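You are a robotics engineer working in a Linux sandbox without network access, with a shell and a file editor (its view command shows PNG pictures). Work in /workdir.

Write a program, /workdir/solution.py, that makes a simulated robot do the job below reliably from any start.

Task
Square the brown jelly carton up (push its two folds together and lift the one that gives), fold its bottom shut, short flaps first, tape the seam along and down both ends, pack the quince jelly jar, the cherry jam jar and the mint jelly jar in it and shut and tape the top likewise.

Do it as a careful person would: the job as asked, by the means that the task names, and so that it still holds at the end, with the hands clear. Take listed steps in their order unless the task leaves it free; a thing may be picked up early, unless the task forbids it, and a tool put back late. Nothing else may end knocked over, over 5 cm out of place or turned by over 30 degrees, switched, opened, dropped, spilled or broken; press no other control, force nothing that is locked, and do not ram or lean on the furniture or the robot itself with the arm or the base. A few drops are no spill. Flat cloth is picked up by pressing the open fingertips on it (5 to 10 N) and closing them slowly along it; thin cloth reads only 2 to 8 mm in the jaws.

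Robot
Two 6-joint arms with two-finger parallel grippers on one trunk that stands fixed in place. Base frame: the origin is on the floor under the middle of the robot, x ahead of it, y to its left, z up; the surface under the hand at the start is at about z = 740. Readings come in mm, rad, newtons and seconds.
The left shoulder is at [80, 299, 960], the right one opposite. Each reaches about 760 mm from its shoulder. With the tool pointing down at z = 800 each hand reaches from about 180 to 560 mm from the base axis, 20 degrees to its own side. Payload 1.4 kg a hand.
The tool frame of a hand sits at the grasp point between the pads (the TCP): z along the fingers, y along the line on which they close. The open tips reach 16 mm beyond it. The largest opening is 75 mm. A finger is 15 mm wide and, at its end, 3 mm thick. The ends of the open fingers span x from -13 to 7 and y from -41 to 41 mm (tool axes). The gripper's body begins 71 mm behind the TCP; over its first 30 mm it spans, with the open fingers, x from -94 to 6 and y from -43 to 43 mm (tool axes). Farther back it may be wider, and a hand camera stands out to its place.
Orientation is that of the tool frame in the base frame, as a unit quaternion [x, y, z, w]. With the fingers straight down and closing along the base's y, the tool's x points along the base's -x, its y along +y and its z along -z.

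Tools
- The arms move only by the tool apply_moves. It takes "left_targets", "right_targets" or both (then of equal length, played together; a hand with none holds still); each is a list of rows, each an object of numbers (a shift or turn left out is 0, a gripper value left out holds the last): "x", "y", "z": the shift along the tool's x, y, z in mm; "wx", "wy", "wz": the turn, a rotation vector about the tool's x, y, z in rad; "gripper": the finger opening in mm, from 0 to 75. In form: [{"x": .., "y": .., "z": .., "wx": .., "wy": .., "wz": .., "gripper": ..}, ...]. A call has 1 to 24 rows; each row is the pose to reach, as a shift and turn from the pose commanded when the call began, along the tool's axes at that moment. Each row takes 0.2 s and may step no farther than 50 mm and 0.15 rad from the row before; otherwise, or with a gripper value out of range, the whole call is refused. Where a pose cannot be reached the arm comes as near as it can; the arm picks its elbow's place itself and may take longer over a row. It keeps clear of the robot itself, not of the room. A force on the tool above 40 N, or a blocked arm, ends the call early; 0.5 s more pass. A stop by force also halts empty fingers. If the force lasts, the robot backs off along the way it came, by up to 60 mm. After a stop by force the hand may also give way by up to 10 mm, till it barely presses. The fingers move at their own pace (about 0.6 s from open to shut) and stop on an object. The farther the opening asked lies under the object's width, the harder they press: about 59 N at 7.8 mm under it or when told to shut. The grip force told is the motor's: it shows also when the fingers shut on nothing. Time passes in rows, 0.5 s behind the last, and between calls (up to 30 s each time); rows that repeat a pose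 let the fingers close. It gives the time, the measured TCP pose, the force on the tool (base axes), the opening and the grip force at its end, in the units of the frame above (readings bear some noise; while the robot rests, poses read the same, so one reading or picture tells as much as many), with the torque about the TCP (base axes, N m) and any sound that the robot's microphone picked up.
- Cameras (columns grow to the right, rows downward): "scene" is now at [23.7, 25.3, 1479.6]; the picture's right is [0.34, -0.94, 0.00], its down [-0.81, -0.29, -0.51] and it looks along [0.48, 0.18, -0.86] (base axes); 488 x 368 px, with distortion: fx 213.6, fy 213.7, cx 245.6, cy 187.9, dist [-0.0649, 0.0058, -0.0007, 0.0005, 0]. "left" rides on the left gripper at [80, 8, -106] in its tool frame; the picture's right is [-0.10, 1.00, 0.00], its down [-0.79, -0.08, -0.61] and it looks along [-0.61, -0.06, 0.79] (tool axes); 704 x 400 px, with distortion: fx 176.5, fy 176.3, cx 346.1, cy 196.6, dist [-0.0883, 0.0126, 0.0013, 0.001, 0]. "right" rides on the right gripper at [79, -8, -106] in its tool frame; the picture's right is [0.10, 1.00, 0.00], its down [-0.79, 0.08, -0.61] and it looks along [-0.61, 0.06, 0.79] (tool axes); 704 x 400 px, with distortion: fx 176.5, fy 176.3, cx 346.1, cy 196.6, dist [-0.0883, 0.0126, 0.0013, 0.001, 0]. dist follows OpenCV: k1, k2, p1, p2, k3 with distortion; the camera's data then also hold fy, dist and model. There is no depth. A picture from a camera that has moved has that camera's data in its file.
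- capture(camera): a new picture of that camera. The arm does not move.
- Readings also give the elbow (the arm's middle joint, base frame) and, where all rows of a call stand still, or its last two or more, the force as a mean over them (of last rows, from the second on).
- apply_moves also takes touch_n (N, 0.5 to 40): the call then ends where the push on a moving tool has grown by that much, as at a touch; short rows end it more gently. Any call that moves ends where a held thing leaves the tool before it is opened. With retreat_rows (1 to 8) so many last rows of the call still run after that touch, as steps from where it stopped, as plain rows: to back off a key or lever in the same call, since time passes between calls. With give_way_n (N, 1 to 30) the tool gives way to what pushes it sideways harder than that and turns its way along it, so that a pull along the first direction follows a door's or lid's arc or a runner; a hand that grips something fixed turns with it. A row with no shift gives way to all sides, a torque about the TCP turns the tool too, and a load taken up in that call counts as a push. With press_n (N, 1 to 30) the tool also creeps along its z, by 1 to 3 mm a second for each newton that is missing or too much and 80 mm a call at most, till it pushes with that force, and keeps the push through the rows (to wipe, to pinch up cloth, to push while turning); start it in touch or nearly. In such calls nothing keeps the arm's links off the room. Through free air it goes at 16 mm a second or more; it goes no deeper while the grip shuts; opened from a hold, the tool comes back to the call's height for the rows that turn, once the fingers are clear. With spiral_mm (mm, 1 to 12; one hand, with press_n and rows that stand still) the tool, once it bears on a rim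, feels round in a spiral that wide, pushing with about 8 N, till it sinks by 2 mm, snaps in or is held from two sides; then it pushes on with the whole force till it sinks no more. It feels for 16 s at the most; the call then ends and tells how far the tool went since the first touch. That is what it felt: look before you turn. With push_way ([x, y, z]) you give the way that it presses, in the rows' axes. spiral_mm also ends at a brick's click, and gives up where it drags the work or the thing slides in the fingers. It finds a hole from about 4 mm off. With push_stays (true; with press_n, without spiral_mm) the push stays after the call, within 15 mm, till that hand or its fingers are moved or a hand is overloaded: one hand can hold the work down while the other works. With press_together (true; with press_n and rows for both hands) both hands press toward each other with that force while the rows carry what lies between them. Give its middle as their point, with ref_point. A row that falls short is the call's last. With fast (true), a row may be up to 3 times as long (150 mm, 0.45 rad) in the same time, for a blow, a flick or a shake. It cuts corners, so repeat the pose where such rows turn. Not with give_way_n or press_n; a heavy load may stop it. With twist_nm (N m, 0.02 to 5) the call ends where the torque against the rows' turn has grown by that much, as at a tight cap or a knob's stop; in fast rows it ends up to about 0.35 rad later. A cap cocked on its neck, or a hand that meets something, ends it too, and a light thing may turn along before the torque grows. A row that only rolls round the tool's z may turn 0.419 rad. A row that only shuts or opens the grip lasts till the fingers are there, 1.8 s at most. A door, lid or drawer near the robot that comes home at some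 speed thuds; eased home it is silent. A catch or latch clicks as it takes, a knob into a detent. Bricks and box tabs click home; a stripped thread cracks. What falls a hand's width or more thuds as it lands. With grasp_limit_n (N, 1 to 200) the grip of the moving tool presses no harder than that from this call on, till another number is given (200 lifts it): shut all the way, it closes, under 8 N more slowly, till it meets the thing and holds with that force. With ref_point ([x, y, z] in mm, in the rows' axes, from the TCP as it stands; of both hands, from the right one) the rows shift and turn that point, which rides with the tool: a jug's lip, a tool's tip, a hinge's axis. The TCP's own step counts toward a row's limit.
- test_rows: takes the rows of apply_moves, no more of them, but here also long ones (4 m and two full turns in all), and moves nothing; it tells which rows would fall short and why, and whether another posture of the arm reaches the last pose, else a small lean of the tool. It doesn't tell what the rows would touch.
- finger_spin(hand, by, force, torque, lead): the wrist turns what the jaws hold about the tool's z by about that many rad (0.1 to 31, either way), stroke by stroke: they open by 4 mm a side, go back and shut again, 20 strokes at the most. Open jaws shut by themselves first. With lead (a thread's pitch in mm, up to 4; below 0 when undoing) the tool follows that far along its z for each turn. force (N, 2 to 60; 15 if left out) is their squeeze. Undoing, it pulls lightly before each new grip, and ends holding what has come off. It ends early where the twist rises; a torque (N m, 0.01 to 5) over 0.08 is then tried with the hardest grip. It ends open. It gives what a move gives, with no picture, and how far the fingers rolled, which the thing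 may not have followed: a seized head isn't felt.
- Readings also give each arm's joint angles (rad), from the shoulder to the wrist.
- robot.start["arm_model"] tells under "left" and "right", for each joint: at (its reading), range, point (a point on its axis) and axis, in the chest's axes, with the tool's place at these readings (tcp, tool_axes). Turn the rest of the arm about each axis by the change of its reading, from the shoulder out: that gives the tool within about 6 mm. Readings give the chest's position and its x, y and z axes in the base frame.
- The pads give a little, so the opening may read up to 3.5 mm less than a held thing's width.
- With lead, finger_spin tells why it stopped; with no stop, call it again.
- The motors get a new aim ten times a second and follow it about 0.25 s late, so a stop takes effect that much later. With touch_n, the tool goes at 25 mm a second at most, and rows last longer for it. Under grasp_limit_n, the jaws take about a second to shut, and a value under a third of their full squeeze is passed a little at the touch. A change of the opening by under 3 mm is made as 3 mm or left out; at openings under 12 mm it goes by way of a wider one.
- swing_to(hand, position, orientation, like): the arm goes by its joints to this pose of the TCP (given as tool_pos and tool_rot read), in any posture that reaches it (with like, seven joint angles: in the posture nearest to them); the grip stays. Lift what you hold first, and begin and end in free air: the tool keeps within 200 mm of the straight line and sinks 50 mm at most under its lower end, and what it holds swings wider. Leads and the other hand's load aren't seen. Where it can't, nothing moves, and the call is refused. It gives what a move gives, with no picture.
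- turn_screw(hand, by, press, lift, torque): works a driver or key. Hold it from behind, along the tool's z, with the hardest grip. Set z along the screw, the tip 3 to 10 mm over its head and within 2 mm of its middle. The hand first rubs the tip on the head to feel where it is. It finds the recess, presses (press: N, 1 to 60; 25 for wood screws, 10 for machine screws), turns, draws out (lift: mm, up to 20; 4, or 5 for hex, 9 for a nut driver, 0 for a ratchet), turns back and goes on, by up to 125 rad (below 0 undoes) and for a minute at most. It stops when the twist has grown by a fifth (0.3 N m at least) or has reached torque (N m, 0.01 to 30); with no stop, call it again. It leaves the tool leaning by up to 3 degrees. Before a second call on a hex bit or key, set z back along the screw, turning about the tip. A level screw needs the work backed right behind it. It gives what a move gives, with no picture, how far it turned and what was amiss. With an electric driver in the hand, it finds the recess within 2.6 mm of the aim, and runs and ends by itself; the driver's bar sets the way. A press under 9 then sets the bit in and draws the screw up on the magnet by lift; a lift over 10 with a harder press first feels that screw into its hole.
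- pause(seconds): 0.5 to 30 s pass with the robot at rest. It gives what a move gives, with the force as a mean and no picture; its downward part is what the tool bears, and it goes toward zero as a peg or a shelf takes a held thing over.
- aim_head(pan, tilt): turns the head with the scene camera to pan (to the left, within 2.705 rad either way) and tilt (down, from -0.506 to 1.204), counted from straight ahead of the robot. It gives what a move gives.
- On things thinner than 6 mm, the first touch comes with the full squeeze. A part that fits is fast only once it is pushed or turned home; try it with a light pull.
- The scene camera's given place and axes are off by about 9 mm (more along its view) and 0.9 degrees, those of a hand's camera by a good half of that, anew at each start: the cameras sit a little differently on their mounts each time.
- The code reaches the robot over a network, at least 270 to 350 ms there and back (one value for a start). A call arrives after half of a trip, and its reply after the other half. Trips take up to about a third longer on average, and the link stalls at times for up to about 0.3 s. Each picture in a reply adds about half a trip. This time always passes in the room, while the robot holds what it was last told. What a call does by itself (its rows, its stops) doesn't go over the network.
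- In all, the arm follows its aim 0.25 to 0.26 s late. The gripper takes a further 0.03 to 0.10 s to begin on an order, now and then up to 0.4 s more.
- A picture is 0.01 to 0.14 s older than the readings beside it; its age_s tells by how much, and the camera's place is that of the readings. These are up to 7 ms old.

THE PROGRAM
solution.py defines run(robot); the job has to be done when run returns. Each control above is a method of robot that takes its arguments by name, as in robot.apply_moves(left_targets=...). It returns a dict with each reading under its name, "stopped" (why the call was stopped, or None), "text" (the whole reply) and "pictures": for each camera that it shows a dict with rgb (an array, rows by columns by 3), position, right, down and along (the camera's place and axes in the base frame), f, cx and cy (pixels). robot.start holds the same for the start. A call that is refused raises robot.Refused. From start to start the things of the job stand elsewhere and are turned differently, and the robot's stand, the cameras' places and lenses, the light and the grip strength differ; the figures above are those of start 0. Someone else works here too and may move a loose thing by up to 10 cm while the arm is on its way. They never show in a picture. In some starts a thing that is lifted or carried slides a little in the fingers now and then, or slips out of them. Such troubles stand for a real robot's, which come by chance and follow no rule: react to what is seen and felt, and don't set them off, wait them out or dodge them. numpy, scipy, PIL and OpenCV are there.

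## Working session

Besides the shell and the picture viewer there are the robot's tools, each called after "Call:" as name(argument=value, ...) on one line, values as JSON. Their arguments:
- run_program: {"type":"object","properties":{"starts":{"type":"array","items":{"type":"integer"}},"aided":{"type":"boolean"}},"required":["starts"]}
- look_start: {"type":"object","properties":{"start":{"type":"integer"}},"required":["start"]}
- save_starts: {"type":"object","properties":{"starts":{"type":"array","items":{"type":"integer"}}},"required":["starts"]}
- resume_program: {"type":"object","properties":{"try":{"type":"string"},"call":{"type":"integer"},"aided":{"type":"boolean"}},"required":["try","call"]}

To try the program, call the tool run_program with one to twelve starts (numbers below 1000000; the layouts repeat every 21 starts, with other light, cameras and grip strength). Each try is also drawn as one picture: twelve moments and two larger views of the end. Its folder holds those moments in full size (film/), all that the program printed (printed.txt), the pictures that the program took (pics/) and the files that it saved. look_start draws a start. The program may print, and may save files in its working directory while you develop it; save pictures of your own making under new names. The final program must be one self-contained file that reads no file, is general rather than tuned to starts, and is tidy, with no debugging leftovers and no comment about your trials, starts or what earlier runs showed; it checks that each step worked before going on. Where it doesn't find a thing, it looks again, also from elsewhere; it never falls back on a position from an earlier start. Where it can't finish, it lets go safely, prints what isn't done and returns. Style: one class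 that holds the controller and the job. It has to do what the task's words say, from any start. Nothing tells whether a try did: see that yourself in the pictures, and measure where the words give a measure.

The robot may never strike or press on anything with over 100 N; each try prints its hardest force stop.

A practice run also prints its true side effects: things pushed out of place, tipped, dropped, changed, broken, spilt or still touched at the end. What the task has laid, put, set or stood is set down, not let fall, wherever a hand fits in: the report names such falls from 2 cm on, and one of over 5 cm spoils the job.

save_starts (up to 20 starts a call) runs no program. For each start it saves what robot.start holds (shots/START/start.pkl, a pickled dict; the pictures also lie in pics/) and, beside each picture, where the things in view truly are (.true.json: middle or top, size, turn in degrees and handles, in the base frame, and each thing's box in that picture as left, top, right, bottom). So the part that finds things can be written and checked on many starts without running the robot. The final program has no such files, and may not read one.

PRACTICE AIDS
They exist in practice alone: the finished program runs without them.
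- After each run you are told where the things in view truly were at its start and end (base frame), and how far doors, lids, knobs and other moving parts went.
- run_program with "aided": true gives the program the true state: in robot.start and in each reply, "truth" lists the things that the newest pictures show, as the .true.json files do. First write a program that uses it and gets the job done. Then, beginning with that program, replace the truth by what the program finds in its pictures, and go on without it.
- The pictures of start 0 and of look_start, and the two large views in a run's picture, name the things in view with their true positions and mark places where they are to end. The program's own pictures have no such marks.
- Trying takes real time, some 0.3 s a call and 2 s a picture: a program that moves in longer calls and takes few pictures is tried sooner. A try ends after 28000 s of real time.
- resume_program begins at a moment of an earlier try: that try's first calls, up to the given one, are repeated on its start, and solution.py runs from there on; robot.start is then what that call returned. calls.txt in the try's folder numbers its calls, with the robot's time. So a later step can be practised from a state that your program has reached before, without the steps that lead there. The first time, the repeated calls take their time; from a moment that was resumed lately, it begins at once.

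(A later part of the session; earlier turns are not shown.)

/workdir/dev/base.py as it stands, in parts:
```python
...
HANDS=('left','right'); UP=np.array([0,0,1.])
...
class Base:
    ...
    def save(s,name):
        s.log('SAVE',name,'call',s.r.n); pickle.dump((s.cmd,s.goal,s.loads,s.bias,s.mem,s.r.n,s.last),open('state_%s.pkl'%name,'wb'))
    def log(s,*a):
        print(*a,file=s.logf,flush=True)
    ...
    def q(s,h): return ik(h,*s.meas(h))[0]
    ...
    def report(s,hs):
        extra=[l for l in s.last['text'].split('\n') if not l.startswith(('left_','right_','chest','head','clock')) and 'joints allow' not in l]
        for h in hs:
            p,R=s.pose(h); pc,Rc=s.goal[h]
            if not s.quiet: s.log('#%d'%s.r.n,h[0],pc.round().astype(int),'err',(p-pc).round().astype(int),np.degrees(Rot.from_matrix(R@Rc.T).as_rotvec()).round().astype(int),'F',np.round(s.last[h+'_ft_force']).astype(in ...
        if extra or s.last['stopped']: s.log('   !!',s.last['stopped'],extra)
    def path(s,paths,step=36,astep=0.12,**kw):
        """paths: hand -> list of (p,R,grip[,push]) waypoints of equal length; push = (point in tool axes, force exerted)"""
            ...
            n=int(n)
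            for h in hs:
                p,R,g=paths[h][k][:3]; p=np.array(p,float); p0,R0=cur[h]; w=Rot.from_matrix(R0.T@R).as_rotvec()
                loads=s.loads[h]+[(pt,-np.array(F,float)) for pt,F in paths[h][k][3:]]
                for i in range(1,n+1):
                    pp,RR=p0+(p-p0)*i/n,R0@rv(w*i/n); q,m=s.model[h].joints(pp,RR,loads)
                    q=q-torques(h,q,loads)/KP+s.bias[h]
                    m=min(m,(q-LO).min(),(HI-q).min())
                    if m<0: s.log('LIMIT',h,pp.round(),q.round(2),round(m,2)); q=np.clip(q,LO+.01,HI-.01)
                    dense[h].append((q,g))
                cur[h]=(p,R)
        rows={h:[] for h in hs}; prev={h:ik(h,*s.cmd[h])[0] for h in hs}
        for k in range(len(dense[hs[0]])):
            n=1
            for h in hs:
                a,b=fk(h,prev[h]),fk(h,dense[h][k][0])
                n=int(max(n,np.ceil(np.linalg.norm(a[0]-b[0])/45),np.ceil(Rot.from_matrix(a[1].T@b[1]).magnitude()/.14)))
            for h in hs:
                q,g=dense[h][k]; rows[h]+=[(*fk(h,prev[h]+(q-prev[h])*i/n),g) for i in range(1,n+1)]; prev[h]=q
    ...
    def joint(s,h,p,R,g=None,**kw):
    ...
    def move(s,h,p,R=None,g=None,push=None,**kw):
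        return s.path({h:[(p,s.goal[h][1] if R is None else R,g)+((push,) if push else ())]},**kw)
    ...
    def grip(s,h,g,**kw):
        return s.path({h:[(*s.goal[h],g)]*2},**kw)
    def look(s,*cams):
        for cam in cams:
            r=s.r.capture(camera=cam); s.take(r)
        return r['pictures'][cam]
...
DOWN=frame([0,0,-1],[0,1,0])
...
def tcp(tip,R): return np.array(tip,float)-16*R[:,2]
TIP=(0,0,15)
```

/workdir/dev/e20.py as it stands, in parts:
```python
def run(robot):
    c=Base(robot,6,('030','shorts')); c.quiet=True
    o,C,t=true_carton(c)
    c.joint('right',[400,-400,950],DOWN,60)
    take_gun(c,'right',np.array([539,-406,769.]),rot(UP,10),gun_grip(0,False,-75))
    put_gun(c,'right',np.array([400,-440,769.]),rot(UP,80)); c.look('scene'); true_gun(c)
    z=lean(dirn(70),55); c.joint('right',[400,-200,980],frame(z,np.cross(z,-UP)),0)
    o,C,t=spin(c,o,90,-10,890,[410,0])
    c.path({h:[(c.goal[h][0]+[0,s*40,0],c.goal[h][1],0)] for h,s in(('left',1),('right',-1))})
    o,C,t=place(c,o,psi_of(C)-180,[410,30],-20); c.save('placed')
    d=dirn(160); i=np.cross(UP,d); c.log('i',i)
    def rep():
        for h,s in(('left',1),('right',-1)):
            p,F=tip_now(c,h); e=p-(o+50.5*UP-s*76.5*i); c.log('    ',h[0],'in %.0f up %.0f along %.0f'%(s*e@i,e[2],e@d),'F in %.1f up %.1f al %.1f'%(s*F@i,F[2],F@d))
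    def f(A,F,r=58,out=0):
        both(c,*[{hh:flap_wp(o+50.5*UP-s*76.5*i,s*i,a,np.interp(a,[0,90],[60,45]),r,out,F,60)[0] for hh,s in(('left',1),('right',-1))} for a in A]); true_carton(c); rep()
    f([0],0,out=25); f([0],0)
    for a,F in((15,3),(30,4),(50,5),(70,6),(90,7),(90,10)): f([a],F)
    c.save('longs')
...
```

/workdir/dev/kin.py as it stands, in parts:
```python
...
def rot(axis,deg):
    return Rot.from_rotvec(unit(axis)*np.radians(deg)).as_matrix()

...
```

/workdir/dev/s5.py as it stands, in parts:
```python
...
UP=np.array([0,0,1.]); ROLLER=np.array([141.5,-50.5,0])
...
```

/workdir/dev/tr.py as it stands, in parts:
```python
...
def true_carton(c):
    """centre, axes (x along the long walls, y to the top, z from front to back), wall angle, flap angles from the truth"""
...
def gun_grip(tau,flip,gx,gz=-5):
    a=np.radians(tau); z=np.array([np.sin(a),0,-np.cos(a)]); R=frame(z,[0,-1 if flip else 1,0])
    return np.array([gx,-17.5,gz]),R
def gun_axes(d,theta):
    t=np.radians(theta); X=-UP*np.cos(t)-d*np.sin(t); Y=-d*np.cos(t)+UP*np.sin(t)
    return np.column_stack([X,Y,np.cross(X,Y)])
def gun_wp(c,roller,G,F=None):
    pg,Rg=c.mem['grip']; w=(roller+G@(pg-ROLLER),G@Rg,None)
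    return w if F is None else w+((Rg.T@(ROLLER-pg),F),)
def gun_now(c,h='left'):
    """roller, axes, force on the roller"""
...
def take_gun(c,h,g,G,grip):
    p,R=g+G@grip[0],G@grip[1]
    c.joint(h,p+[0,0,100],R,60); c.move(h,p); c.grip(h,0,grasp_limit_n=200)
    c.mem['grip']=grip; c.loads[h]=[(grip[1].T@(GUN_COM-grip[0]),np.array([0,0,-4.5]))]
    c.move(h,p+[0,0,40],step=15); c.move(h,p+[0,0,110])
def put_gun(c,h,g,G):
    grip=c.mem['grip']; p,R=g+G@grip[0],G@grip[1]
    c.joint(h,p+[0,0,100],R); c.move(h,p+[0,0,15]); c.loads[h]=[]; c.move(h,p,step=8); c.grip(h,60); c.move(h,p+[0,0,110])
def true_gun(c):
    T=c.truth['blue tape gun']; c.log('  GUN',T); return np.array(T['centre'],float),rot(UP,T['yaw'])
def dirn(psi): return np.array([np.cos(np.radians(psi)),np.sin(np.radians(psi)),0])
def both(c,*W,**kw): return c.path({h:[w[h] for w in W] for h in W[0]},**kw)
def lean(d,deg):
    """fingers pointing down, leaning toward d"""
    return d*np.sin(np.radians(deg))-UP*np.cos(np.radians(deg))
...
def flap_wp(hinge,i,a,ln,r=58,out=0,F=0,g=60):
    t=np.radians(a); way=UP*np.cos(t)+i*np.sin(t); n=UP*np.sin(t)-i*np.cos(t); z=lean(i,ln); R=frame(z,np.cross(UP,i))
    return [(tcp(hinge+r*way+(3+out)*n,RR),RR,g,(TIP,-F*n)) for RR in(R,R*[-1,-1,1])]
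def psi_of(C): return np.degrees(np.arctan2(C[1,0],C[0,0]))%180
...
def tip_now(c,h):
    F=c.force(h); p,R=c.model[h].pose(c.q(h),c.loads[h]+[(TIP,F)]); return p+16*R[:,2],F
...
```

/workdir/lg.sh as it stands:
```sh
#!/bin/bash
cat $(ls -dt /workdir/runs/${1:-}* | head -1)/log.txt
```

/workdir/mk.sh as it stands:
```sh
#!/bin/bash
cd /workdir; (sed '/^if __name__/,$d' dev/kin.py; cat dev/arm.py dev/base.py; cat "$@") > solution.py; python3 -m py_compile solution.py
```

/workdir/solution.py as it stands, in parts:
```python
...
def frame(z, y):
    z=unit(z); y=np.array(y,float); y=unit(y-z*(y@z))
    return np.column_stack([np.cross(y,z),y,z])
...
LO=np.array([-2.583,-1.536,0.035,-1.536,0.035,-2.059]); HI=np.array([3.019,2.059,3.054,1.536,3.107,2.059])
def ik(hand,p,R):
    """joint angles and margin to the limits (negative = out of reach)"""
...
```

Call:
resume_program(try="030_start6", call=108, aided=true)

```text
start 6: the program ran to its end; ended at 266 s after 44 calls; force stops 1, the hardest at 40 N; side effects: porch tape gun is still touched; picture: runs/031_start6/film.png
truly, at the start (base frame, mm): quince jelly jar middle [517.0, 249.0, 776.0], turned 7.0 degrees; brown jelly carton inside top [435.0, 36.0, 818.0], turned -104.0 degrees; cherry jam jar middle [635.0, -6.0, 776.0], turned -33.0 degrees; mint jelly jar middle [336.0, -267.0, 776.0], turned -78.0 degrees; brown jelly carton back bottom flap middle [356.0, -99.0, 751.0], turned to 0.0 degrees (shut 90.0, open 0.0); brown jelly carton left bottom flap middle [404.0, 80.0, 748.0], turned to 0.0 degrees (shut 90.0, open 0.0); brown jelly carton back wall middle [442.0, -121.0, 751.0], turned to 178.0 degrees (shut 90.0, open 0.0); brown jelly carton front bottom flap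 middle [392.0, 46.0, 742.0], turned to 0.0 degrees (shut 90.0, open 0.0); brown jelly carton left wall middle [487.0, 59.0, 748.0], turned to 2.0 degrees (shut 90.0, open 0.0); brown jelly carton back top flap middle [528.0, -142.0, 751.0], turned to 0.0 degrees (shut 90.0, open 0.0); brown jelly carton left top flap middle [569.0, 38.0, 748.0], turned to 0.0 degrees (shut 90.0, open 0.0); blue tape gun middle [539.0, -406.0, 769.0], turned 10.0 degrees
truly, at the end (base frame, mm): brown jelly carton middle [356.0, 222.0, 866.0], turned -176.0 degrees; quince jelly jar middle [300.0, 559.0, 776.0], turned 7.0 degrees; brown jelly carton inside top [361.0, 146.0, 911.0], turned -176.0 degrees; blue tape gun middle [457.0, 34.0, 1005.0], turned -152.0 degrees; brown jelly carton back bottom flap middle [360.0, 76.0, 955.0], turned to 11.7 degrees (shut 90.0, open 0.0); brown jelly carton left bottom flap middle [432.0, 152.0, 913.0], turned to 90.9 degrees (shut 90.0, open 0.0); brown jelly carton front bottom flap middle [356.0, 222.0, 955.0], turned to 0.0 degrees (shut 90.0, open 0.0); brown jelly carton right bottom flap middle [285.0, 139.0, 912.0], turned to 91.8 degrees (shut 90.0, open 0.0); brown jelly carton back wall middle [360.0, 69.0, 866.0], turned to 92.6 degrees (shut 90.0, open 0.0); brown jelly carton right wall middle [247.0, 137.0, 866.0], turned to 87.4 degrees (shut 90.0, open 0.0); brown jelly carton left top flap middle [470.0, 153.0, 782.0], turned to -0.0 degrees (shut 90.0, open 0.0); brown jelly carton front top flap middle [356.0, 222.0, 778.0], turned to 1.2 degrees (shut 90.0, open 0.0); brown jelly carton back top flap middle [360.0, 68.0, 778.0], turned to -0.9 degrees (shut 90.0, open 0.0); brown jelly carton right top flap middle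 [247.0, 138.0, 782.0], turned to 1.3 degrees (shut 90.0, open 0.0)
truly, parts that move: brown jelly carton back bottom flap turns from 90 (shut) to 0 (open) degrees: 0 at the start, 0 to 25.5 on the way, 11.7 at the end; brown jelly carton left bottom flap turns from 90 (shut) to 0 (open) degrees: 0 at the start, 0 to 151.2 on the way, 90.9 at the end; brown jelly carton back wall turns from 90 (shut) to 0 (open) degrees: 178 at the start, 90 to 178 on the way, 92.6 at the end; brown jelly carton front bottom flap turns from 90 (shut) to 0 (open) degrees: 0 at the start, 0 to 0.1 on the way, 0 at the end; brown jelly carton left wall turns from 90 (shut) to 0 (open) degrees: 2 at the start, 2 to 90 on the way, 87.4 at the end; brown jelly carton back top flap turns from 90 (shut) to 0 (open) degrees: 0 at the start, -1 to 1 on the way, -0.9 at the end; brown jelly carton left top flap turns from 90 (shut) to 0 (open) degrees: 0 at the start, 0 to 0 on the way, -0 at the end; brown jelly carton right bottom flap turns from 90 (shut) to 0 (open) degrees: -0 at the start, -0 to 152.2 on the way, 91.8 at the end
```

```bash
cd /workdir; ./lg.sh | cut -c1-220; python3 v.py L 3 1.3 '*scene:80,40,420,300' '*right:180,70,520,330' '*left:180,70,520,330'
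```

```text
  CARTON [388.  -2. 866.] X [ 0. -1. -0.] Y [-0.  0. -1.] open 89.1 bb=0 bt=0 fb=0 ft=1 lb=92 lt=-0 rb=92 rt=-0
  GUN {'name': 'blue tape gun', 'centre': [402.0, -441.0, 769.0], 'size': [307.0, 125.0, 58.0], 'yaw': 80.0, 'tilt': 0, 'foot_top_z': [740.0, 798.0], 'handles': [[403.0, -536.0, 769.0]]}
  CARTON [270.  10. 873.] X [-0.36 -0.93 -0.  ] Y [ 0.08 -0.03 -1.  ] open 87.4 bb=7 bt=0 fb=0 ft=-0 lb=91 lt=-0 rb=92 rt=-0
LIMIT left [484. 100. 900.] [ 0.21  1.05  0.76  1.59  0.58 -1.84] -0.06
LIMIT left [477.  90. 900.] [ 0.23  1.33  0.24  2.    0.59 -2.02] -0.47
LIMIT left [471.  80. 900.] [ 0.26  1.35  0.24  2.14  0.61 -2.19] -0.6
LIMIT left [465.  70. 900.] [ 0.29  1.38  0.24  2.25  0.65 -2.34] -0.72
LIMIT left [458.  61. 900.] [ 0.32  1.4   0.24  2.35  0.69 -2.47] -0.82
LIMIT left [452.  51. 900.] [ 0.35  1.42  0.24  2.43  0.74 -2.58] -0.9
LIMIT left [446.  41. 900.] [ 0.38  1.44  0.24  2.5   0.79 -2.68] -0.97
LIMIT left [439.  31. 900.] [ 0.42  1.45  0.24  2.56  0.85 -2.77] -1.03
LIMIT left [433.  21. 900.] [ 0.46  1.47  0.24  2.61  0.91 -2.85] -1.08
LIMIT left [427.  11. 901.] [ 0.5   1.48  0.24  2.65  0.97 -2.91] -1.19
LIMIT left [420.   1. 901.] [ 0.54  1.49  0.24  2.68  1.03 -2.97] -1.29
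LIMIT left [414.  -9. 901.] [ 0.58  1.5   0.24  2.71  1.1  -3.03] -1.39
LIMIT left [407. -19. 901.] [ 0.62  1.51  0.24  2.73  1.16 -3.08] -1.48
LIMIT left [401. -28. 901.] [ 0.66  1.51  0.24  2.75  1.23 -3.13] -1.57
LIMIT left [395. -38. 901.] [ 0.7   1.52  0.24  2.77  1.29 -3.18] -1.64
LIMIT right [172.  26. 901.] [1.68 0.61 1.72 1.46 2.77 2.25] -0.2
LIMIT right [163.  37. 901.] [1.7  0.76 1.53 1.73 2.71 2.5 ] -0.44
LIMIT right [154.  48. 901.] [1.71 0.89 1.34 1.94 2.64 2.67] -0.61
LIMIT right [146.  59. 901.] [1.72 1.02 1.12 2.13 2.56 2.8 ] -0.74
   !! None ["right hand out of reach, approached as far as the arm can: row 11 (row 11: the arm would meet the robot's body; short by 4.0 mm and 0.035 rad)"]
LIMIT left [523.  29. 831.] [ 0.36  1.42  0.24  1.65  0.73 -2.17] -0.14
LIMIT left [513.  26. 835.] [ 0.37  1.42  0.24  1.77  0.74 -2.27] -0.28
LIMIT left [502.  23. 839.] [ 0.38  1.42  0.24  1.88  0.75 -2.38] -0.4
LIMIT left [492.  19. 844.] [ 0.4   1.42  0.24  1.99  0.77 -2.47] -0.52
LIMIT left [482.  16. 848.] [ 0.41  1.43  0.24  2.08  0.8  -2.56] -0.63
LIMIT left [471.  13. 853.] [ 0.43  1.44  0.24  2.17  0.83 -2.64] -0.73
LIMIT left [461.   9. 857.] [ 0.45  1.44  0.24  2.25  0.86 -2.71] -0.82
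LIMIT left [451.   6. 861.] [ 0.47  1.45  0.24  2.32  0.9  -2.78] -0.89
LIMIT left [440.   3. 866.] [ 0.49  1.46  0.24  2.39  0.94 -2.84] -0.96
LIMIT left [430.  -1. 870.] [ 0.52  1.47  0.24  2.45  0.98 -2.89] -1.03
LIMIT left [419.  -4. 875.] [ 0.54  1.47  0.24  2.51  1.02 -2.94] -1.08
LIMIT left [409.  -7. 879.] [ 0.57  1.48  0.24  2.56  1.06 -2.99] -1.13
LIMIT left [399. -11. 883.] [ 0.6   1.49  0.24  2.61  1.1  -3.03] -1.17
LIMIT left [388. -14. 888.] [ 0.63  1.5   0.24  2.65  1.14 -3.07] -1.2
LIMIT left [378. -17. 892.] [ 0.66  1.5   0.24  2.69  1.19 -3.11] -1.23
LIMIT left [368. -20. 897.] [ 0.69  1.51  0.24  2.73  1.23 -3.14] -1.25
LIMIT left [357. -24. 901.] [ 0.72  1.52  0.24  2.77  1.27 -3.17] -1.27
LIMIT right [196.  18. 901.] [1.61 0.57 1.78 1.35 2.8  2.15] -0.1
LIMIT right [194.  23. 901.] [1.62 0.65 1.68 1.51 2.78 2.31] -0.25
LIMIT right [191.  29. 901.] [1.62 0.73 1.58 1.65 2.75 2.44] -0.38
LIMIT right [188.  34. 901.] [1.63 0.8  1.49 1.78 2.71 2.55] -0.49
LIMIT right [186.  39. 901.] [1.63 0.86 1.39 1.89 2.68 2.65] -0.59
LIMIT right [183.  44. 901.] [1.63 0.93 1.29 1.99 2.64 2.73] -0.67
   !! None ["right hand out of reach, approached as far as the arm can: row 1 (row 1: the arm would meet the robot's body; short by 5.0 mm and 0.052 rad)"]
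LIMIT left [519.  27. 826.] [ 0.37  1.43  0.25  1.72  0.74 -2.14] -0.18
LIMIT left [509.  24. 831.] [ 0.38  1.44  0.25  1.84  0.75 -2.25] -0.3
LIMIT left [499.  21. 835.] [ 0.4   1.44  0.25  1.95  0.77 -2.35] -0.41
LIMIT left [489.  18. 840.] [ 0.41  1.44  0.25  2.05  0.8  -2.45] -0.52
LIMIT left [479.  14. 845.] [ 0.43  1.45  0.25  2.14  0.83 -2.54] -0.63
LIMIT left [469.  11. 849.] [ 0.45  1.45  0.25  2.23  0.86 -2.62] -0.73
LIMIT left [458.   8. 854.] [ 0.47  1.46  0.25  2.31  0.89 -2.7 ] -0.81
LIMIT left [448.   5. 859.] [ 0.49  1.46  0.25  2.38  0.93 -2.76] -0.89
LIMIT left [438.   2. 863.] [ 0.51  1.47  0.25  2.44  0.96 -2.82] -0.96
LIMIT left [428.  -1. 868.] [ 0.53  1.48  0.25  2.5   1.   -2.88] -1.02
LIMIT left [418.  -5. 873.] [ 0.56  1.48  0.25  2.55  1.04 -2.93] -1.08
LIMIT left [408.  -8. 878.] [ 0.58  1.49  0.25  2.6   1.08 -2.98] -1.12
LIMIT left [398. -11. 882.] [ 0.61  1.5   0.25  2.64  1.12 -3.02] -1.17
LIMIT left [388. -14. 887.] [ 0.64  1.5   0.25  2.69  1.15 -3.06] -1.2
LIMIT left [378. -17. 892.] [ 0.67  1.51  0.25  2.72  1.19 -3.1 ] -1.23
LIMIT left [367. -21. 896.] [ 0.7   1.51  0.25  2.76  1.23 -3.14] -1.25
LIMIT left [357. -24. 901.] [ 0.73  1.52  0.25  2.79  1.27 -3.17] -1.27
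LIMIT right [196.  18. 901.] [1.59 0.58 1.79 1.37 2.82 2.15] -0.1
LIMIT right [194.  23. 901.] [1.6  0.66 1.69 1.53 2.8  2.31] -0.25
LIMIT right [191.  29. 901.] [1.6  0.73 1.59 1.67 2.76 2.44] -0.38
LIMIT right [188.  34. 901.] [1.6  0.8  1.49 1.8  2.73 2.55] -0.49
LIMIT right [185.  39. 901.] [1.6  0.87 1.4  1.91 2.69 2.65] -0.59
LIMIT right [183.  44. 901.] [1.6  0.93 1.3  2.01 2.66 2.73] -0.67
LIMIT left [357. -24. 909.] [ 0.73  1.51  0.25  2.81  1.27 -3.17] -1.27
LIMIT right [183.  44. 909.] [1.6  0.92 1.29 2.03 2.66 2.73] -0.67
LIMIT left [362. -16. 909.] [ 0.71  1.5   0.24  2.77  1.14 -3.18] -1.23
LIMIT left [366.  -9. 909.] [ 0.67  1.5   0.24  2.77  1.1  -3.17] -1.23
LIMIT left [371.  -1. 909.] [ 0.64  1.5   0.24  2.76  1.05 -3.16] -1.23
LIMIT left [375.   6. 909.] [ 0.6   1.5   0.24  2.76  1.   -3.14] -1.22
LIMIT left [380.  14. 909.] [ 0.57  1.5   0.24  2.76  0.96 -3.13] -1.22
LIMIT left [384.  21. 909.] [ 0.53  1.5   0.24  2.75  0.91 -3.11] -1.21
LIMIT left [389.  28. 909.] [ 0.5   1.5   0.24  2.74  0.87 -3.09] -1.21
LIMIT left [393.  36. 909.] [ 0.47  1.49  0.24  2.74  0.82 -3.08] -1.2
LIMIT left [397.  43. 909.] [ 0.43  1.49  0.24  2.73  0.78 -3.06] -1.19
LIMIT left [402.  51. 909.] [ 0.4   1.49  0.24  2.72  0.74 -3.03] -1.18
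LIMIT left [406.  58. 909.] [ 0.37  1.49  0.24  2.7   0.69 -3.01] -1.17
LIMIT left [411.  66. 909.] [ 0.34  1.48  0.24  2.69  0.65 -2.98] -1.15
LIMIT left [415.  73. 909.] [ 0.31  1.48  0.24  2.67  0.6  -2.95] -1.13
LIMIT left [420.  81. 909.] [ 0.28  1.47  0.24  2.64  0.56 -2.91] -1.11
LIMIT left [424.  88. 909.] [ 0.25  1.46  0.24  2.61  0.51 -2.86] -1.08
LIMIT left [429.  96. 909.] [ 0.22  1.46  0.24  2.58  0.47 -2.81] -1.04
LIMIT left [433. 103. 909.] [ 0.19  1.27  0.61  2.34  0.42 -2.74] -0.81
LIMIT left [438. 111. 909.] [ 0.16  1.17  0.8   2.19  0.38 -2.66] -0.65
LIMIT left [442. 118. 909.] [ 0.14  1.08  0.95  2.02  0.33 -2.55] -0.49
LIMIT right [193.  39. 909.] [1.62 0.82 1.42 1.82 2.79 2.63] -0.57
LIMIT right [203.  33. 909.] [1.6  0.71 1.57 1.6  2.87 2.46] -0.4
LIMIT right [214.  28. 909.] [1.58 0.57 1.75 1.27 2.92 2.16] -0.11
LIMIT left [442. 118. 901.] [ 0.14  1.09  0.96  2.    0.33 -2.55] -0.49
LIMIT left [442. 118. 901.] [ 0.11  1.08  0.96  1.99  0.36 -2.55] -0.49
LIMIT left [445. 126. 901.] [ 0.09  1.11  0.92  2.04  0.37 -2.58] -0.53
LIMIT left [448. 134. 901.] [ 0.07  1.13  0.88  2.08  0.39 -2.62] -0.56
LIMIT left [451. 141. 901.] [ 0.06  1.16  0.84  2.13  0.4  -2.65] -0.59
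   !! None ["right hand out of reach, approached as far as the arm can: row 1 (row 1: the arm would meet the robot's body; short by 13.0 mm and 0.14 rad)"]
  CARTON [277.  88. 866.] X [-1. -0. -0.] Y [ 0.  0. -1.] open 87.4 bb=2 bt=0 fb=0 ft=1 lb=91 lt=-0 rb=92 rt=-0
SAVE placed call 128
i [-0.34202014 -0.93969262  0.        ]
LIMIT left [453.  84. 867.] [ 0.28  0.84  1.22  1.27  0.68 -2.07] -0.01
LIMIT left [430. 104. 887.] [ 0.25  0.73  1.35  1.3   0.67 -2.09] -0.03
LIMIT left [408. 123. 906.] [ 0.21  0.63  1.45  1.35  0.66 -2.12] -0.06
LIMIT left [385. 142. 925.] [ 0.16  0.54  1.54  1.42  0.65 -2.15] -0.09
LIMIT left [363. 161. 944.] [ 0.11  0.45  1.6   1.51  0.65 -2.2 ] -0.14
LIMIT left [340. 180. 964.] [ 0.05  0.37  1.65  1.62  0.65 -2.26] -0.2
LIMIT left [317. 200. 983.] [-0.01  0.31  1.69  1.74  0.67 -2.32] -0.26
  CARTON [265. 149. 935.] X [-0.74 -0.47 -0.48] Y [ 0.53  0.02 -0.85] open 87.4 bb=1 bt=0 fb=0 ft=1 lb=91 lt=-0 rb=92 rt=-0
     l in -58 up 58 along -87 F in -2.3 up 1.3 al -15.3
     r in -27 up 60 along 0 F in 0.3 up -0.3 al -0.7
LIMIT left [309. 176. 983.] [ 0.06  0.25  1.75  1.64  0.63 -2.21] -0.15
  CARTON [256. 131. 941.] X [-0.75 -0.35 -0.57] Y [ 0.6   0.02 -0.8 ] open 87.4 bb=1 bt=0 fb=0 ft=1 lb=91 lt=-0 rb=92 rt=-0
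     l in -23 up 81 along -89 F in -2.0 up 4.3 al -19.4
     r in -5 up 58 along -0 F in -2.4 up 0.8 al -0.3
LIMIT left [304. 162. 982.] [ 0.14  0.2   1.79  1.54  0.61 -2.07] -0.01
  CARTON [243. 120. 947.] X [-0.73 -0.26 -0.64] Y [ 0.67 -0.05 -0.74] open 87.4 bb=1 bt=0 fb=0 ft=1 lb=91 lt=-0 rb=92 rt=-0
     l in 7 up 100 along -84 F in -2.8 up 8.1 al -21.2
     r in 14 up 59 along -4 F in -2.2 up 0.5 al -0.8
  CARTON [238. 123. 950.] X [-0.82 -0.2  -0.53] Y [ 0.57 -0.36 -0.74] open 87.4 bb=1 bt=0 fb=0 ft=1 lb=91 lt=-0 rb=92 rt=-0
     l in 19 up 96 along -89 F in -2.2 up 9.3 al -23.1
     r in 15 up 45 along -11 F in -10.2 up 4.0 al -1.8
  CARTON [243. 120. 937.] X [-0.83 -0.06 -0.55] Y [ 0.55 -0.22 -0.81] open 87.4 bb=3 bt=0 fb=0 ft=1 lb=91 lt=-0 rb=92 rt=-0
     l in 32 up 80 along -100 F in -0.6 up 6.4 al -22.9
     r in 2 up -0 along -10 F in -12.9 up 2.9 al -2.5
  CARTON [243. 123. 931.] X [-0.85 -0.06 -0.52] Y [ 0.52 -0.21 -0.83] open 87.4 bb=15 bt=0 fb=0 ft=1 lb=91 lt=-0 rb=92 rt=-0
     l in 22 up 66 along -98 F in -7.5 up 14.4 al -13.8
     r in 5 up -5 along -7 F in -19.6 up 13.5 al -0.2
  CARTON [252. 122. 919.] X [-0.91 -0.05 -0.42] Y [ 0.42 -0.22 -0.88] open 87.4 bb=26 bt=0 fb=0 ft=1 lb=91 lt=-0 rb=92 rt=-0
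     l in -0 up 52 along -122 F in -9.6 up 13.1 al -16.5
     r in 9 up -14 along -24 F in -18.8 up 18.2 al -1.2
  CARTON [255. 123. 915.] X [-0.92 -0.05 -0.38] Y [ 0.38 -0.22 -0.9 ] open 87.4 bb=25 bt=0 fb=0 ft=1 lb=91 lt=-0 rb=92 rt=-0
     l in -7 up 46 along -130 F in -9.8 up 11.1 al -19.8
     r in 13 up -17 along -29 F in -15.4 up 18.2 al -2.3
SAVE longs call 136
  CARTON [263. 133. 907.] X [-0.86 -0.1  -0.5 ] Y [ 0.49  0.09 -0.86] open 87.4 bb=24 bt=0 fb=0 ft=1 lb=91 lt=-0 rb=92 rt=0
     l in -4 up 65 along -125 F in -7.6 up 6.2 al -32.4
     r in 2 up -45 along -20 F in -7.7 up 8.0 al 4.6
   !! stopped in row 6 (left hand): the force on the tool passed its limit at 40 N (the readings are from after the stop); the commanded pose is now the measured one ['stops so far: 1, the hardest at 40 N', 'stopped in r
  CARTON [303. 145. 895.] X [-0.94 -0.09 -0.33] Y [ 0.33  0.02 -0.94] open 87.4 bb=12 bt=-1 fb=0 ft=1 lb=91 lt=-0 rb=92 rt=1
     l in -22 up 84 along -115 F in 0.0 up 0.0 al 0.0
     r in -10 up -41 along -4 F in -11.8 up 13.9 al 7.4
   !! None ['stops so far: 1, the hardest at 40 N']
  CARTON [358. 146. 866.] X [-1.   -0.07 -0.  ] Y [-0.  0. -1.] open 87.4 bb=12 bt=-1 fb=0 ft=1 lb=91 lt=-0 rb=92 rt=1
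     l in -14 up 69 along -98 F in 1.3 up 2.8 al 11.2
     r in -81 up 108 along -47 F in 0.1 up 6.5 al 4.9
SAVE held call 141
  GUN {'name': 'blue tape gun', 'centre': [402.0, -441.0, 769.0], 'size': [307.0, 125.0, 58.0], 'yaw': 80.0, 'tilt': 0, 'foot_top_z': [740.0, 798.0], 'handles': [[403.0, -536.0, 769.0]]}
   !! None ['stops so far: 1, the hardest at 40 N']
   !! None ['stops so far: 1, the hardest at 40 N']
   !! None ['stops so far: 1, the hardest at 40 N']
   !! None ['stops so far: 1, the hardest at 40 N']
   !! None ['stops so far: 1, the hardest at 40 N']
   !! None ['stops so far: 1, the hardest at 40 N']
  ROLLER [ 478. -302.  859.] X [ 0.04  1.   -0.06] F [ 0.1  9.3 -7.8] g 21.7 ctr [ 422. -441.  871.] [424.0, -443.0, 870.0] ('h', array([ 436., -534.,  875.]), [436.0, -538.0, 870.0])
   !! None ['stops so far: 1, the hardest at 40 N']
   !! None ['stops so far: 1, the hardest at 40 N']
  ROLLER [382.  37. 865.] X [-0.13 -0.03 -0.99] F [-3.3  0.4 -0.9] g 21.7 ctr [448.  30. 999.] [457.0, 34.0, 1005.0] ('h', array([ 443.,   36., 1094.]), [449.0, 42.0, 1099.0])
  CARTON [358. 146. 866.] X [-1.   -0.07 -0.  ] Y [ 0.  0. -1.] open 87.4 bb=12 bt=-1 fb=0 ft=1 lb=91 lt=-0 rb=92 rt=1
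SAVE gun call 152
/workdir/runs/031_start6 6 (676, 1326, 3)
```

View /workdir/tmp/m.png

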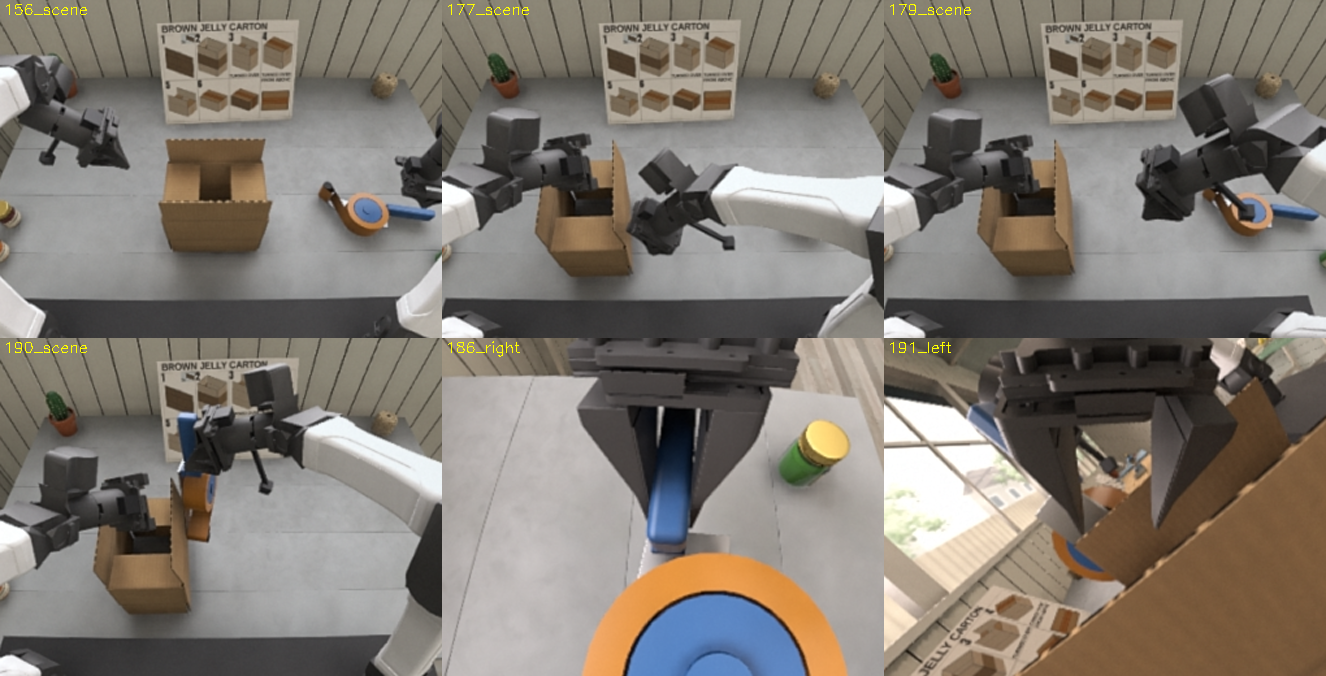

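```bash
cd /workdir; python3 - <<'E'
s=open('dev/base.py').read()
s=s.replace("if m<0: s.log('LIMIT',h,pp.round(),q.round(2),round(m,2)); q=np.clip(q,LO+.01,HI-.01)","""if m<0:
                        s.log('LIMIT',h,pp.round(),q.round(2),round(m,2)); q=np.clip(q,LO+.01,HI-.01)
                        if m<-0.1: raise RuntimeError('limit')""")
s=s.replace("and 'joints allow' not in l]","and 'joints allow' not in l and not l.startswith('stops so far')]")
open('dev/base.py','w').write(s)
E
cat >> dev/tr.py <<'E'
def drag_plan(o,psi,o2,psi2,zt,ends=False):
    """zt: height of the flaps' top edges"""
    best=(-9,)
    for turn_ in((psi2-psi+90)%180-90,(psi2-psi+90)%180-90-180*np.sign((psi2-psi+90)%180-90)):
      for h in HANDS:
        for a,half,offs in((0,76.5,(-60,0,60)),(180,76.5,(-60,0,60)))+(((90,111.5,(-30,30)),(270,111.5,(-30,30))) if ends else()):
          for off in offs:
            for ln in(-15,0,15,30):
              for sg in(1,-1):
                W=[]
                for k in np.linspace(0,1,7):
                    d=dirn(psi+a+k*turn_); n=np.cross(UP,d); p=(1-k)*np.array([o[0],o[1],zt-22])+k*np.array([o2[0],o2[1],zt-22])+half*n+off*d
                    z=lean(sg*d,ln); W.append((p,frame(z,sg*n)))
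                m=9
                for p,R in [W[0],W[-1],(W[0][0]+50*UP,W[0][1]),(W[-1][0]+50*UP,W[-1][1])]+W[1:-1]:
                    m=min(m,ik(h,p,R)[1])
                    if m<best[0]: break
                m=min(m,.45)-abs(off)*.0005-abs(turn_)*.0005
                if m>best[0]: best=(m,h,W,(a,off,ln,sg,turn_))
    return best
def drag(c,o,psi,o2,psi2,zt,lift=3):
    m,h,W,info=drag_plan(o,psi,o2,psi2,zt); c.log('drag',round(m,2),h,info)
    c.joint(h,W[0][0]+55*UP,W[0][1],45); c.move(h,W[0][0]); c.grip(h,0,grasp_limit_n=30)
    c.path({h:[(p+lift*UP,R,0) for p,R in W]+[(*W[-1],0)]},step=18,astep=.08); c.grip(h,45,grasp_limit_n=200); c.move(h,W[-1][0]+55*UP)
    return h,true_carton(c)
E
python3 - <<'E'
s=open('/workdir/dev/e20.py').read()
a=s.index("    z=lean(dirn(70),55); c.joint"); b=s.index("    d=dirn(160)")
s=s[:a]+"""    c.save('staged')
    h,(o,C,t)=drag(c,o,psi_of(C),[410,30],160,992)
    for h,s in(('left',1),('right',-1)):
        z=lean(dirn(-20-90*s),60); c.joint(h,tcp(o+s*150*dirn(70)+130*UP,frame(z,np.cross(UP,dirn(-20-90*s)))),frame(z,np.cross(UP,dirn(-20-90*s))),60)
    o,C,t=true_carton(c); c.save('placed'); assert np.linalg.norm(o[:2]-[410,30])<20
"""+s[b:]
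open('/workdir/dev/e20.py','w').write(s)
E
./mk.sh dev/tr.py dev/e20.py; python3 - <<'E'
import time
exec(open('/workdir/solution.py').read())
t=time.time(); b=drag_plan([388,0],90,[410,30],160,992); print(b[0],b[1],b[3],time.time()-t)
for p,R in b[2]: print(p.round(),ik(b[1],p,R)[0].round(2))
o=np.array([410,30,866.]); d=dirn(160); i=np.cross(UP,d)
for a in(0,45,90):
  for hh,s in(('left',1),('right',-1)):
    w=flap_wp(o+50.5*UP-s*76.5*i,s*i,a,np.interp(a,[0,90],[60,45]),58)[0]; print(a,hh,ik(hh,*w[:2]))
E
```

```text
0.37793512254773776 left (0, 0, 30, -1, 70) 0.10202717781066895
[312.   0. 970.] [ 0.79  0.22  1.64  0.89  1.21 -0.71]
[317. -10. 970.] [ 0.82  0.23  1.64  0.81  1.31 -0.48]
[325. -20. 970.] [ 0.85  0.25  1.62  0.77  1.41 -0.28]
[336. -29. 970.] [ 0.86  0.29  1.57  0.76  1.52 -0.09]
[350. -36. 970.] [0.87 0.35 1.49 0.78 1.63 0.1 ]
[366. -40. 970.] [0.87 0.42 1.4  0.83 1.73 0.28]
[384. -42. 970.] [0.86 0.5  1.27 0.9  1.82 0.45]
0 left (array([ 0.15868248,  0.75402473,  0.97097634,  1.73332251,  0.55409334,
       -1.93868381]), np.float64(-0.19732251059584005))
0 right (array([ 0.43305818, -0.05379701,  2.15814719,  0.15277513,  0.90920382,
       -0.46627208]), np.float64(0.8742038229107852))
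45 left (array([ 0.29868358,  0.62485127,  1.16534085,  1.41693822,  0.65615038,
       -1.65343968]), np.float64(0.11906178276210122))
45 right (array([ 0.55507662,  0.12388215,  1.94674917,  0.27360911,  1.05804367,
       -0.44669632]), np.float64(1.0230436680416293))
90 left (array([ 0.39160335,  0.59296267,  1.31931198,  1.18681893,  0.78630234,
       -1.51067544]), np.float64(0.3491810653146219))
90 right (array([ 0.61870777,  0.2826671 ,  1.83815885,  0.3317853 ,  1.15816112,
       -0.45311445]), np.float64(1.1231611150784573))
```

```bash
cd /workdir; cat >> dev/tr.py <<'E'
def poke(tip,az,ln,g=0,F=np.zeros(3),roll=0):
    z=lean(dirn(az),ln); R=frame(z,np.cross(UP,dirn(az)))@rot([0,0,1],roll)
    return (tcp(tip,R),R,g,(TIP,np.array(F,float)))
def flap_pt(hinge,i,a,r,out=0,F=0):
    t=np.radians(a); way=UP*np.cos(t)+i*np.sin(t); n=UP*np.sin(t)-i*np.cos(t)
    return hinge+r*way+(4+out)*n,-F*n
E
cat > dev/e20.py <<'E'
def run(robot):
    c=Base(robot,6,('030','shorts')); c.quiet=True
    o,C,t=true_carton(c)
    c.joint('right',[400,-400,950],DOWN,60)
    take_gun(c,'right',np.array([539,-406,769.]),rot(UP,10),gun_grip(0,False,-75))
    put_gun(c,'right',np.array([400,-440,769.]),rot(UP,80)); c.look('scene'); true_gun(c)
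    c.save('staged')
    h,(o,C,t)=drag(c,o,psi_of(C),[410,30],160,992)
    d=dirn(160); i=np.cross(UP,d); AZ={'left':-65,'right':65}; S=(('left',1),('right',-1))
    c.move('left',c.goal['left'][0]+[-20,200,0])
    for h,s in S: c.joint(h,*poke(o-s*150*i+140*UP,AZ[h],60)[:3])
    o,C,t=true_carton(c); c.save('placed'); assert np.linalg.norm(o[:2]-[410,30])<20
    def rep():
        for h,s in S:
            p,F=tip_now(c,h); e=p-(o+50.5*UP-s*76.5*i); c.log('    ',h[0],'in %.0f up %.0f along %.0f'%(s*e@i,e[2],e@d),'F in %.1f up %.1f al %.1f'%(s*F@i,F[2],F@d))
    def f(A,F,r=58,out=0):
        W=[]
        for a in A:
            W.append({})
            for h,s in S:
                p,f=flap_pt(o+50.5*UP-s*76.5*i,s*i,a,r,out,F); W[-1][h]=poke(p+s*d*np.clip(a/90,0,1)*30,AZ[h],np.interp(a,[0,90],[60,45]),0,f)
        both(c,*W); true_carton(c); rep()
    f([0],0,out=25); f([0],0)
    for a,F in((15,3),(30,4),(50,5),(70,6),(90,7),(90,10)): f([a],F)
    c.save('longs')
    at=lambda across,along,up=0:o+(54.5+up)*UP+across*i+along*d
    c.path({'left':[poke(at(0,48),-65,45,50,-10*UP),poke(at(0,48),-65,45,50,-18*UP)]},step=8); true_carton(c); rep(); c.look('scene')
    c.path({'right':[poke(at(18,-30),65,45),poke(at(150,-30,100),65,45)]}); true_carton(c); rep(); c.look('scene'); c.save('held')
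    g,G=true_gun(c)
    c.joint('right',[380,-400,980],DOWN,60)
    take_gun(c,'right',g,G,gun_grip(20,True,-50)); c.look('right'); gun_now(c,'right')
    G=gun_axes(d,0); r=o-160*d+5*UP
    c.joint('right',*gun_wp(c,r+[0,-150,60],G)[:2]); c.path({'right':[gun_wp(c,r,G)]}); c.look('scene','left'); gun_now(c,'right'); true_carton(c); c.save('gun')
E
./mk.sh dev/tr.py dev/e20.py
```

```text
(no output)
```

Call:
resume_program(try="030_start6", call=108, aided=true)

```text
start 6: the program ran to its end; ended at 264 s after 44 calls; force stops 0; side effects: jelly carton left bottom is still touched; porch tape gun is still touched; jelly carton back bottom is still touched; jelly carton front bottom is still touched; picture: runs/032_start6/film.png
truly, at the start (base frame, mm): quince jelly jar middle [517.0, 249.0, 776.0], turned 7.0 degrees; brown jelly carton inside top [435.0, 36.0, 818.0], turned -104.0 degrees; cherry jam jar middle [635.0, -6.0, 776.0], turned -33.0 degrees; mint jelly jar middle [336.0, -267.0, 776.0], turned -78.0 degrees; brown jelly carton back bottom flap middle [356.0, -99.0, 751.0], turned to 0.0 degrees (shut 90.0, open 0.0); brown jelly carton left bottom flap middle [404.0, 80.0, 748.0], turned to 0.0 degrees (shut 90.0, open 0.0); brown jelly carton back wall middle [442.0, -121.0, 751.0], turned to 178.0 degrees (shut 90.0, open 0.0); brown jelly carton front bottom flap middle [392.0, 46.0, 742.0], turned to 0.0 degrees (shut 90.0, open 0.0); brown jelly carton left wall middle [487.0, 59.0, 748.0], turned to 2.0 degrees (shut 90.0, open 0.0); brown jelly carton back top flap middle [528.0, -142.0, 751.0], turned to 0.0 degrees (shut 90.0, open 0.0); brown jelly carton left top flap middle [569.0, 38.0, 748.0],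 turned to 0.0 degrees (shut 90.0, open 0.0); blue tape gun middle [539.0, -406.0, 769.0], turned 10.0 degrees
truly, at the end (base frame, mm): brown jelly carton middle [401.0, 11.0, 866.0], turned -3.0 degrees; quince jelly jar middle [300.0, 559.0, 776.0], turned 7.0 degrees; brown jelly carton inside top [405.0, 87.0, 911.0], turned -3.0 degrees; cherry jam jar middle [397.0, 558.0, 776.0], turned 8.0 degrees; mint jelly jar middle [273.0, -598.0, 776.0], turned -79.0 degrees; brown jelly carton left bottom flap middle [330.0, 90.0, 897.0], turned to 115.8 degrees (shut 90.0, open 0.0); brown jelly carton front bottom flap middle [401.0, 11.0, 955.0], turned to 0.2 degrees (shut 90.0, open 0.0); blue tape gun middle [609.0, -50.0, 1012.0], turned 75.0 degrees; brown jelly carton back bottom flap middle [412.0, 126.0, 917.0], turned to 90.4 degrees (shut 90.0, open 0.0); brown jelly carton left wall middle [296.0, 93.0, 866.0], turned to 87.8 degrees (shut 90.0, open 0.0); brown jelly carton right bottom flap middle [481.0, 85.0, 912.0], turned to 92.3 degrees (shut 90.0, open 0.0); brown jelly carton back wall middle [414.0, 164.0, 866.0], turned to 92.2 degrees (shut 90.0, open 0.0); brown jelly carton front top flap middle [401.0, 10.0, 778.0], turned to -1.9 degrees (shut 90.0, open 0.0); brown jelly carton left top flap middle [296.0, 93.0, 781.0], turned to -0.0 degrees (shut 90.0, open 0.0); brown jelly carton right wall middle [519.0, 82.0, 866.0], turned to 87.8 degrees (shut 90.0, open 0.0); brown jelly carton back top flap middle [414.0, 162.0, 778.0], turned to 2.3 degrees (shut 90.0, open 0.0)
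truly, parts that move: brown jelly carton back bottom flap turns from 90 (shut) to 0 (open) degrees: 0 at the start, 0 to 90.4 on the way, 90.4 at the end; brown jelly carton left bottom flap turns from 90 (shut) to 0 (open) degrees: 0 at the start, 0 to 115.8 on the way, 115.8 at the end; brown jelly carton back wall turns from 90 (shut) to 0 (open) degrees: 178 at the start, 90.9 to 178 on the way, 92.2 at the end; brown jelly carton front bottom flap turns from 90 (shut) to 0 (open) degrees: 0 at the start, -0.2 to 15.7 on the way, 0.2 at the end; brown jelly carton left wall turns from 90 (shut) to 0 (open) degrees: 2 at the start, 2 to 89.1 on the way, 87.8 at the end; brown jelly carton back top flap turns from 90 (shut) to 0 (open) degrees: 0 at the start, 0 to 5.2 on the way, 2.3 at the end; brown jelly carton left top flap turns from 90 (shut) to 0 (open) degrees: 0 at the start, 0 to 0 on the way, -0 at the end; brown jelly carton right bottom flap turns from 90 (shut) to 0 (open) degrees: 92.3 at the start, 92.2 to 92.3 on the way, 92.3 at the end
```

```bash
cd /workdir; ./lg.sh | cut -c1-220 | head -70; python3 v.py L 3 1.3 '*scene:80,40,420,300' '*right:180,70,520,330' '*left:180,70,520,330'
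```

```text
  CARTON [388.  -2. 866.] X [ 0. -1. -0.] Y [-0.  0. -1.] open 89.1 bb=0 bt=0 fb=0 ft=1 lb=92 lt=-0 rb=92 rt=-0
  GUN {'name': 'blue tape gun', 'centre': [398.0, -440.0, 769.0], 'size': [307.0, 125.0, 58.0], 'yaw': 80.0, 'tilt': 0, 'foot_top_z': [740.0, 798.0], 'handles': [[399.0, -535.0, 769.0]]}
SAVE staged call 120
drag 0.38 left (0, 0, 30, -1, np.float64(69.77242156202414))
  CARTON [412.  24. 866.] X [ 0.93 -0.36  0.  ] Y [-0. -0. -1.] open 87.4 bb=0 fb=-0 ft=1 lb=92 lt=-0 rb=92 rt=-0
  CARTON [412.  25. 866.] X [ 0.93 -0.36 -0.  ] Y [-0. -0. -1.] open 87.4 bb=0 bt=0 fb=-0 ft=1 lb=92 lt=-0 rb=92 rt=-0
SAVE placed call 129
  CARTON [412.  25. 866.] X [ 0.93 -0.36 -0.  ] Y [-0. -0. -1.] open 87.4 bb=0 bt=0 fb=-0 ft=1 lb=92 lt=-0 rb=92 rt=-0
     l in -30 up 55 along -1 F in 0.3 up -0.4 al -0.3
     r in -30 up 62 along -0 F in -2.2 up 1.4 al 0.6
  CARTON [412.  25. 866.] X [ 0.93 -0.36 -0.  ] Y [-0. -0. -1.] open 87.4 bb=0 bt=0 fb=-0 ft=1 lb=92 lt=-0 rb=92 rt=-0
     l in -6 up 56 along -1 F in 0.3 up -0.1 al -0.2
     r in -7 up 58 along 1 F in -2.7 up 1.0 al 0.8
  CARTON [412.  25. 866.] X [ 0.93 -0.37 -0.  ] Y [-0. -0. -1.] open 87.4 bb=10 bt=0 fb=11 ft=1 lb=92 lt=-0 rb=92 rt=-0
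     l in 4 up 53 along -1 F in -3.3 up -0.2 al -1.6
     r in 4 up 51 along -3 F in -6.1 up 1.2 al 0.8
  CARTON [413.  27. 866.] X [ 0.93 -0.36 -0.  ] Y [-0. -0. -1.] open 87.4 bb=20 bt=3 fb=16 ft=-0 lb=92 lt=-0 rb=92 rt=-0
     l in 10 up 52 along -2 F in -5.5 up 1.0 al -2.7
     r in 7 up 36 along -10 F in -10.5 up 2.7 al 1.0
  CARTON [420.  35. 866.] X [ 0.95 -0.3  -0.  ] Y [-0. -0. -1.] open 87.4 bb=40 bt=4 fb=6 ft=-0 lb=92 lt=-0 rb=92 rt=-0
     l in 15 up 44 along -3 F in -7.5 up 2.9 al -4.3
     r in 4 up 3 along -12 F in -13.0 up 2.9 al 1.5
  CARTON [418.  46. 866.] X [ 0.97 -0.24 -0.  ] Y [-0. -0. -1.] open 87.4 bb=67 bt=3 fb=8 ft=-2 lb=92 lt=-0 rb=92 rt=-0
     l in 21 up 28 along 2 F in -7.3 up 5.3 al -3.7
     r in 14 up -12 along -18 F in -11.1 up 4.5 al 0.9
  CARTON [419.  53. 866.] X [ 0.98 -0.2  -0.  ] Y [-0. -0. -1.] open 88.4 bb=90 bt=5 fb=15 ft=-2 lb=92 lt=-0 rb=92 rt=-0
     l in 28 up 9 along 7 F in -4.8 up 6.5 al -4.0
     r in 24 up -23 along -27 F in -7.5 up 7.1 al 1.2
  CARTON [419.  53. 866.] X [ 0.98 -0.2   0.  ] Y [-0. -0. -1.] open 88.5 bb=90 bt=5 fb=15 ft=-2 lb=92 lt=-0 rb=92 rt=-0
     l in 33 up 10 along 8 F in -3.7 up 9.2 al -4.2
     r in 26 up -24 along -28 F in -6.3 up 9.4 al 0.7
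SAVE longs call 137
  CARTON [408.  87. 866.] X [ 1.   -0.05 -0.  ] Y [-0. -0. -1.] open 87.8 bb=90 bt=2 fb=1 ft=-2 lb=115 lt=-0 rb=92 rt=-0
     l in 70 up -15 along 47 F in 2.7 up 9.8 al -6.3
     r in 31 up -34 along -22 F in -2.0 up 4.7 al 0.2
  CARTON [408.  87. 866.] X [ 1.   -0.05 -0.  ] Y [-0. -0. -1.] open 87.8 bb=90 bt=2 fb=1 ft=-2 lb=115 lt=-0 rb=92 rt=-0
     l in 71 up -15 along 47 F in 3.0 up 9.4 al -6.7
     r in -75 up 103 along -31 F in -0.2 up -0.5 al -0.0
SAVE held call 141
  GUN {'name': 'blue tape gun', 'centre': [398.0, -440.0, 769.0], 'size': [307.0, 125.0, 58.0], 'yaw': 80.0, 'tilt': 0, 'foot_top_z': [740.0, 798.0], 'handles': [[399.0, -535.0, 769.0]]}
  ROLLER [ 475. -313.  871.] X [ 0.17  0.99 -0.02] F [ 0.7  0.8 -1.2] g 21.7 ctr [ 401. -444.  873.] [402.0, -443.0, 874.0] ('h', array([ 403., -539.,  874.]), [403.0, -538.0, 875.0])
UNREACHABLE right [ 595.03265289 -186.64707297 1122.83333399] [-0.05111407  0.91084887  0.24791264  1.25999709  0.43140386 -0.80429416]
  ROLLER [554. -36. 872.] X [-0.03 -0.01 -1.  ] F [-1.1 -1.8  0.9] g 21.7 ctr [ 605.  -53. 1012.] [609.0, -50.0, 1012.0] ('h', array([ 591.,  -46., 1105.]), [590.0, -51.0, 1105.0])
  CARTON [407.  87. 866.] X [ 1.   -0.05 -0.  ] Y [-0.  0. -1.] open 87.8 bb=90 bt=2 fb=0 ft=-2 lb=116 lt=-0 rb=92
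SAVE gun call 152
/workdir/runs/032_start6 6 (676, 1326, 3)
```

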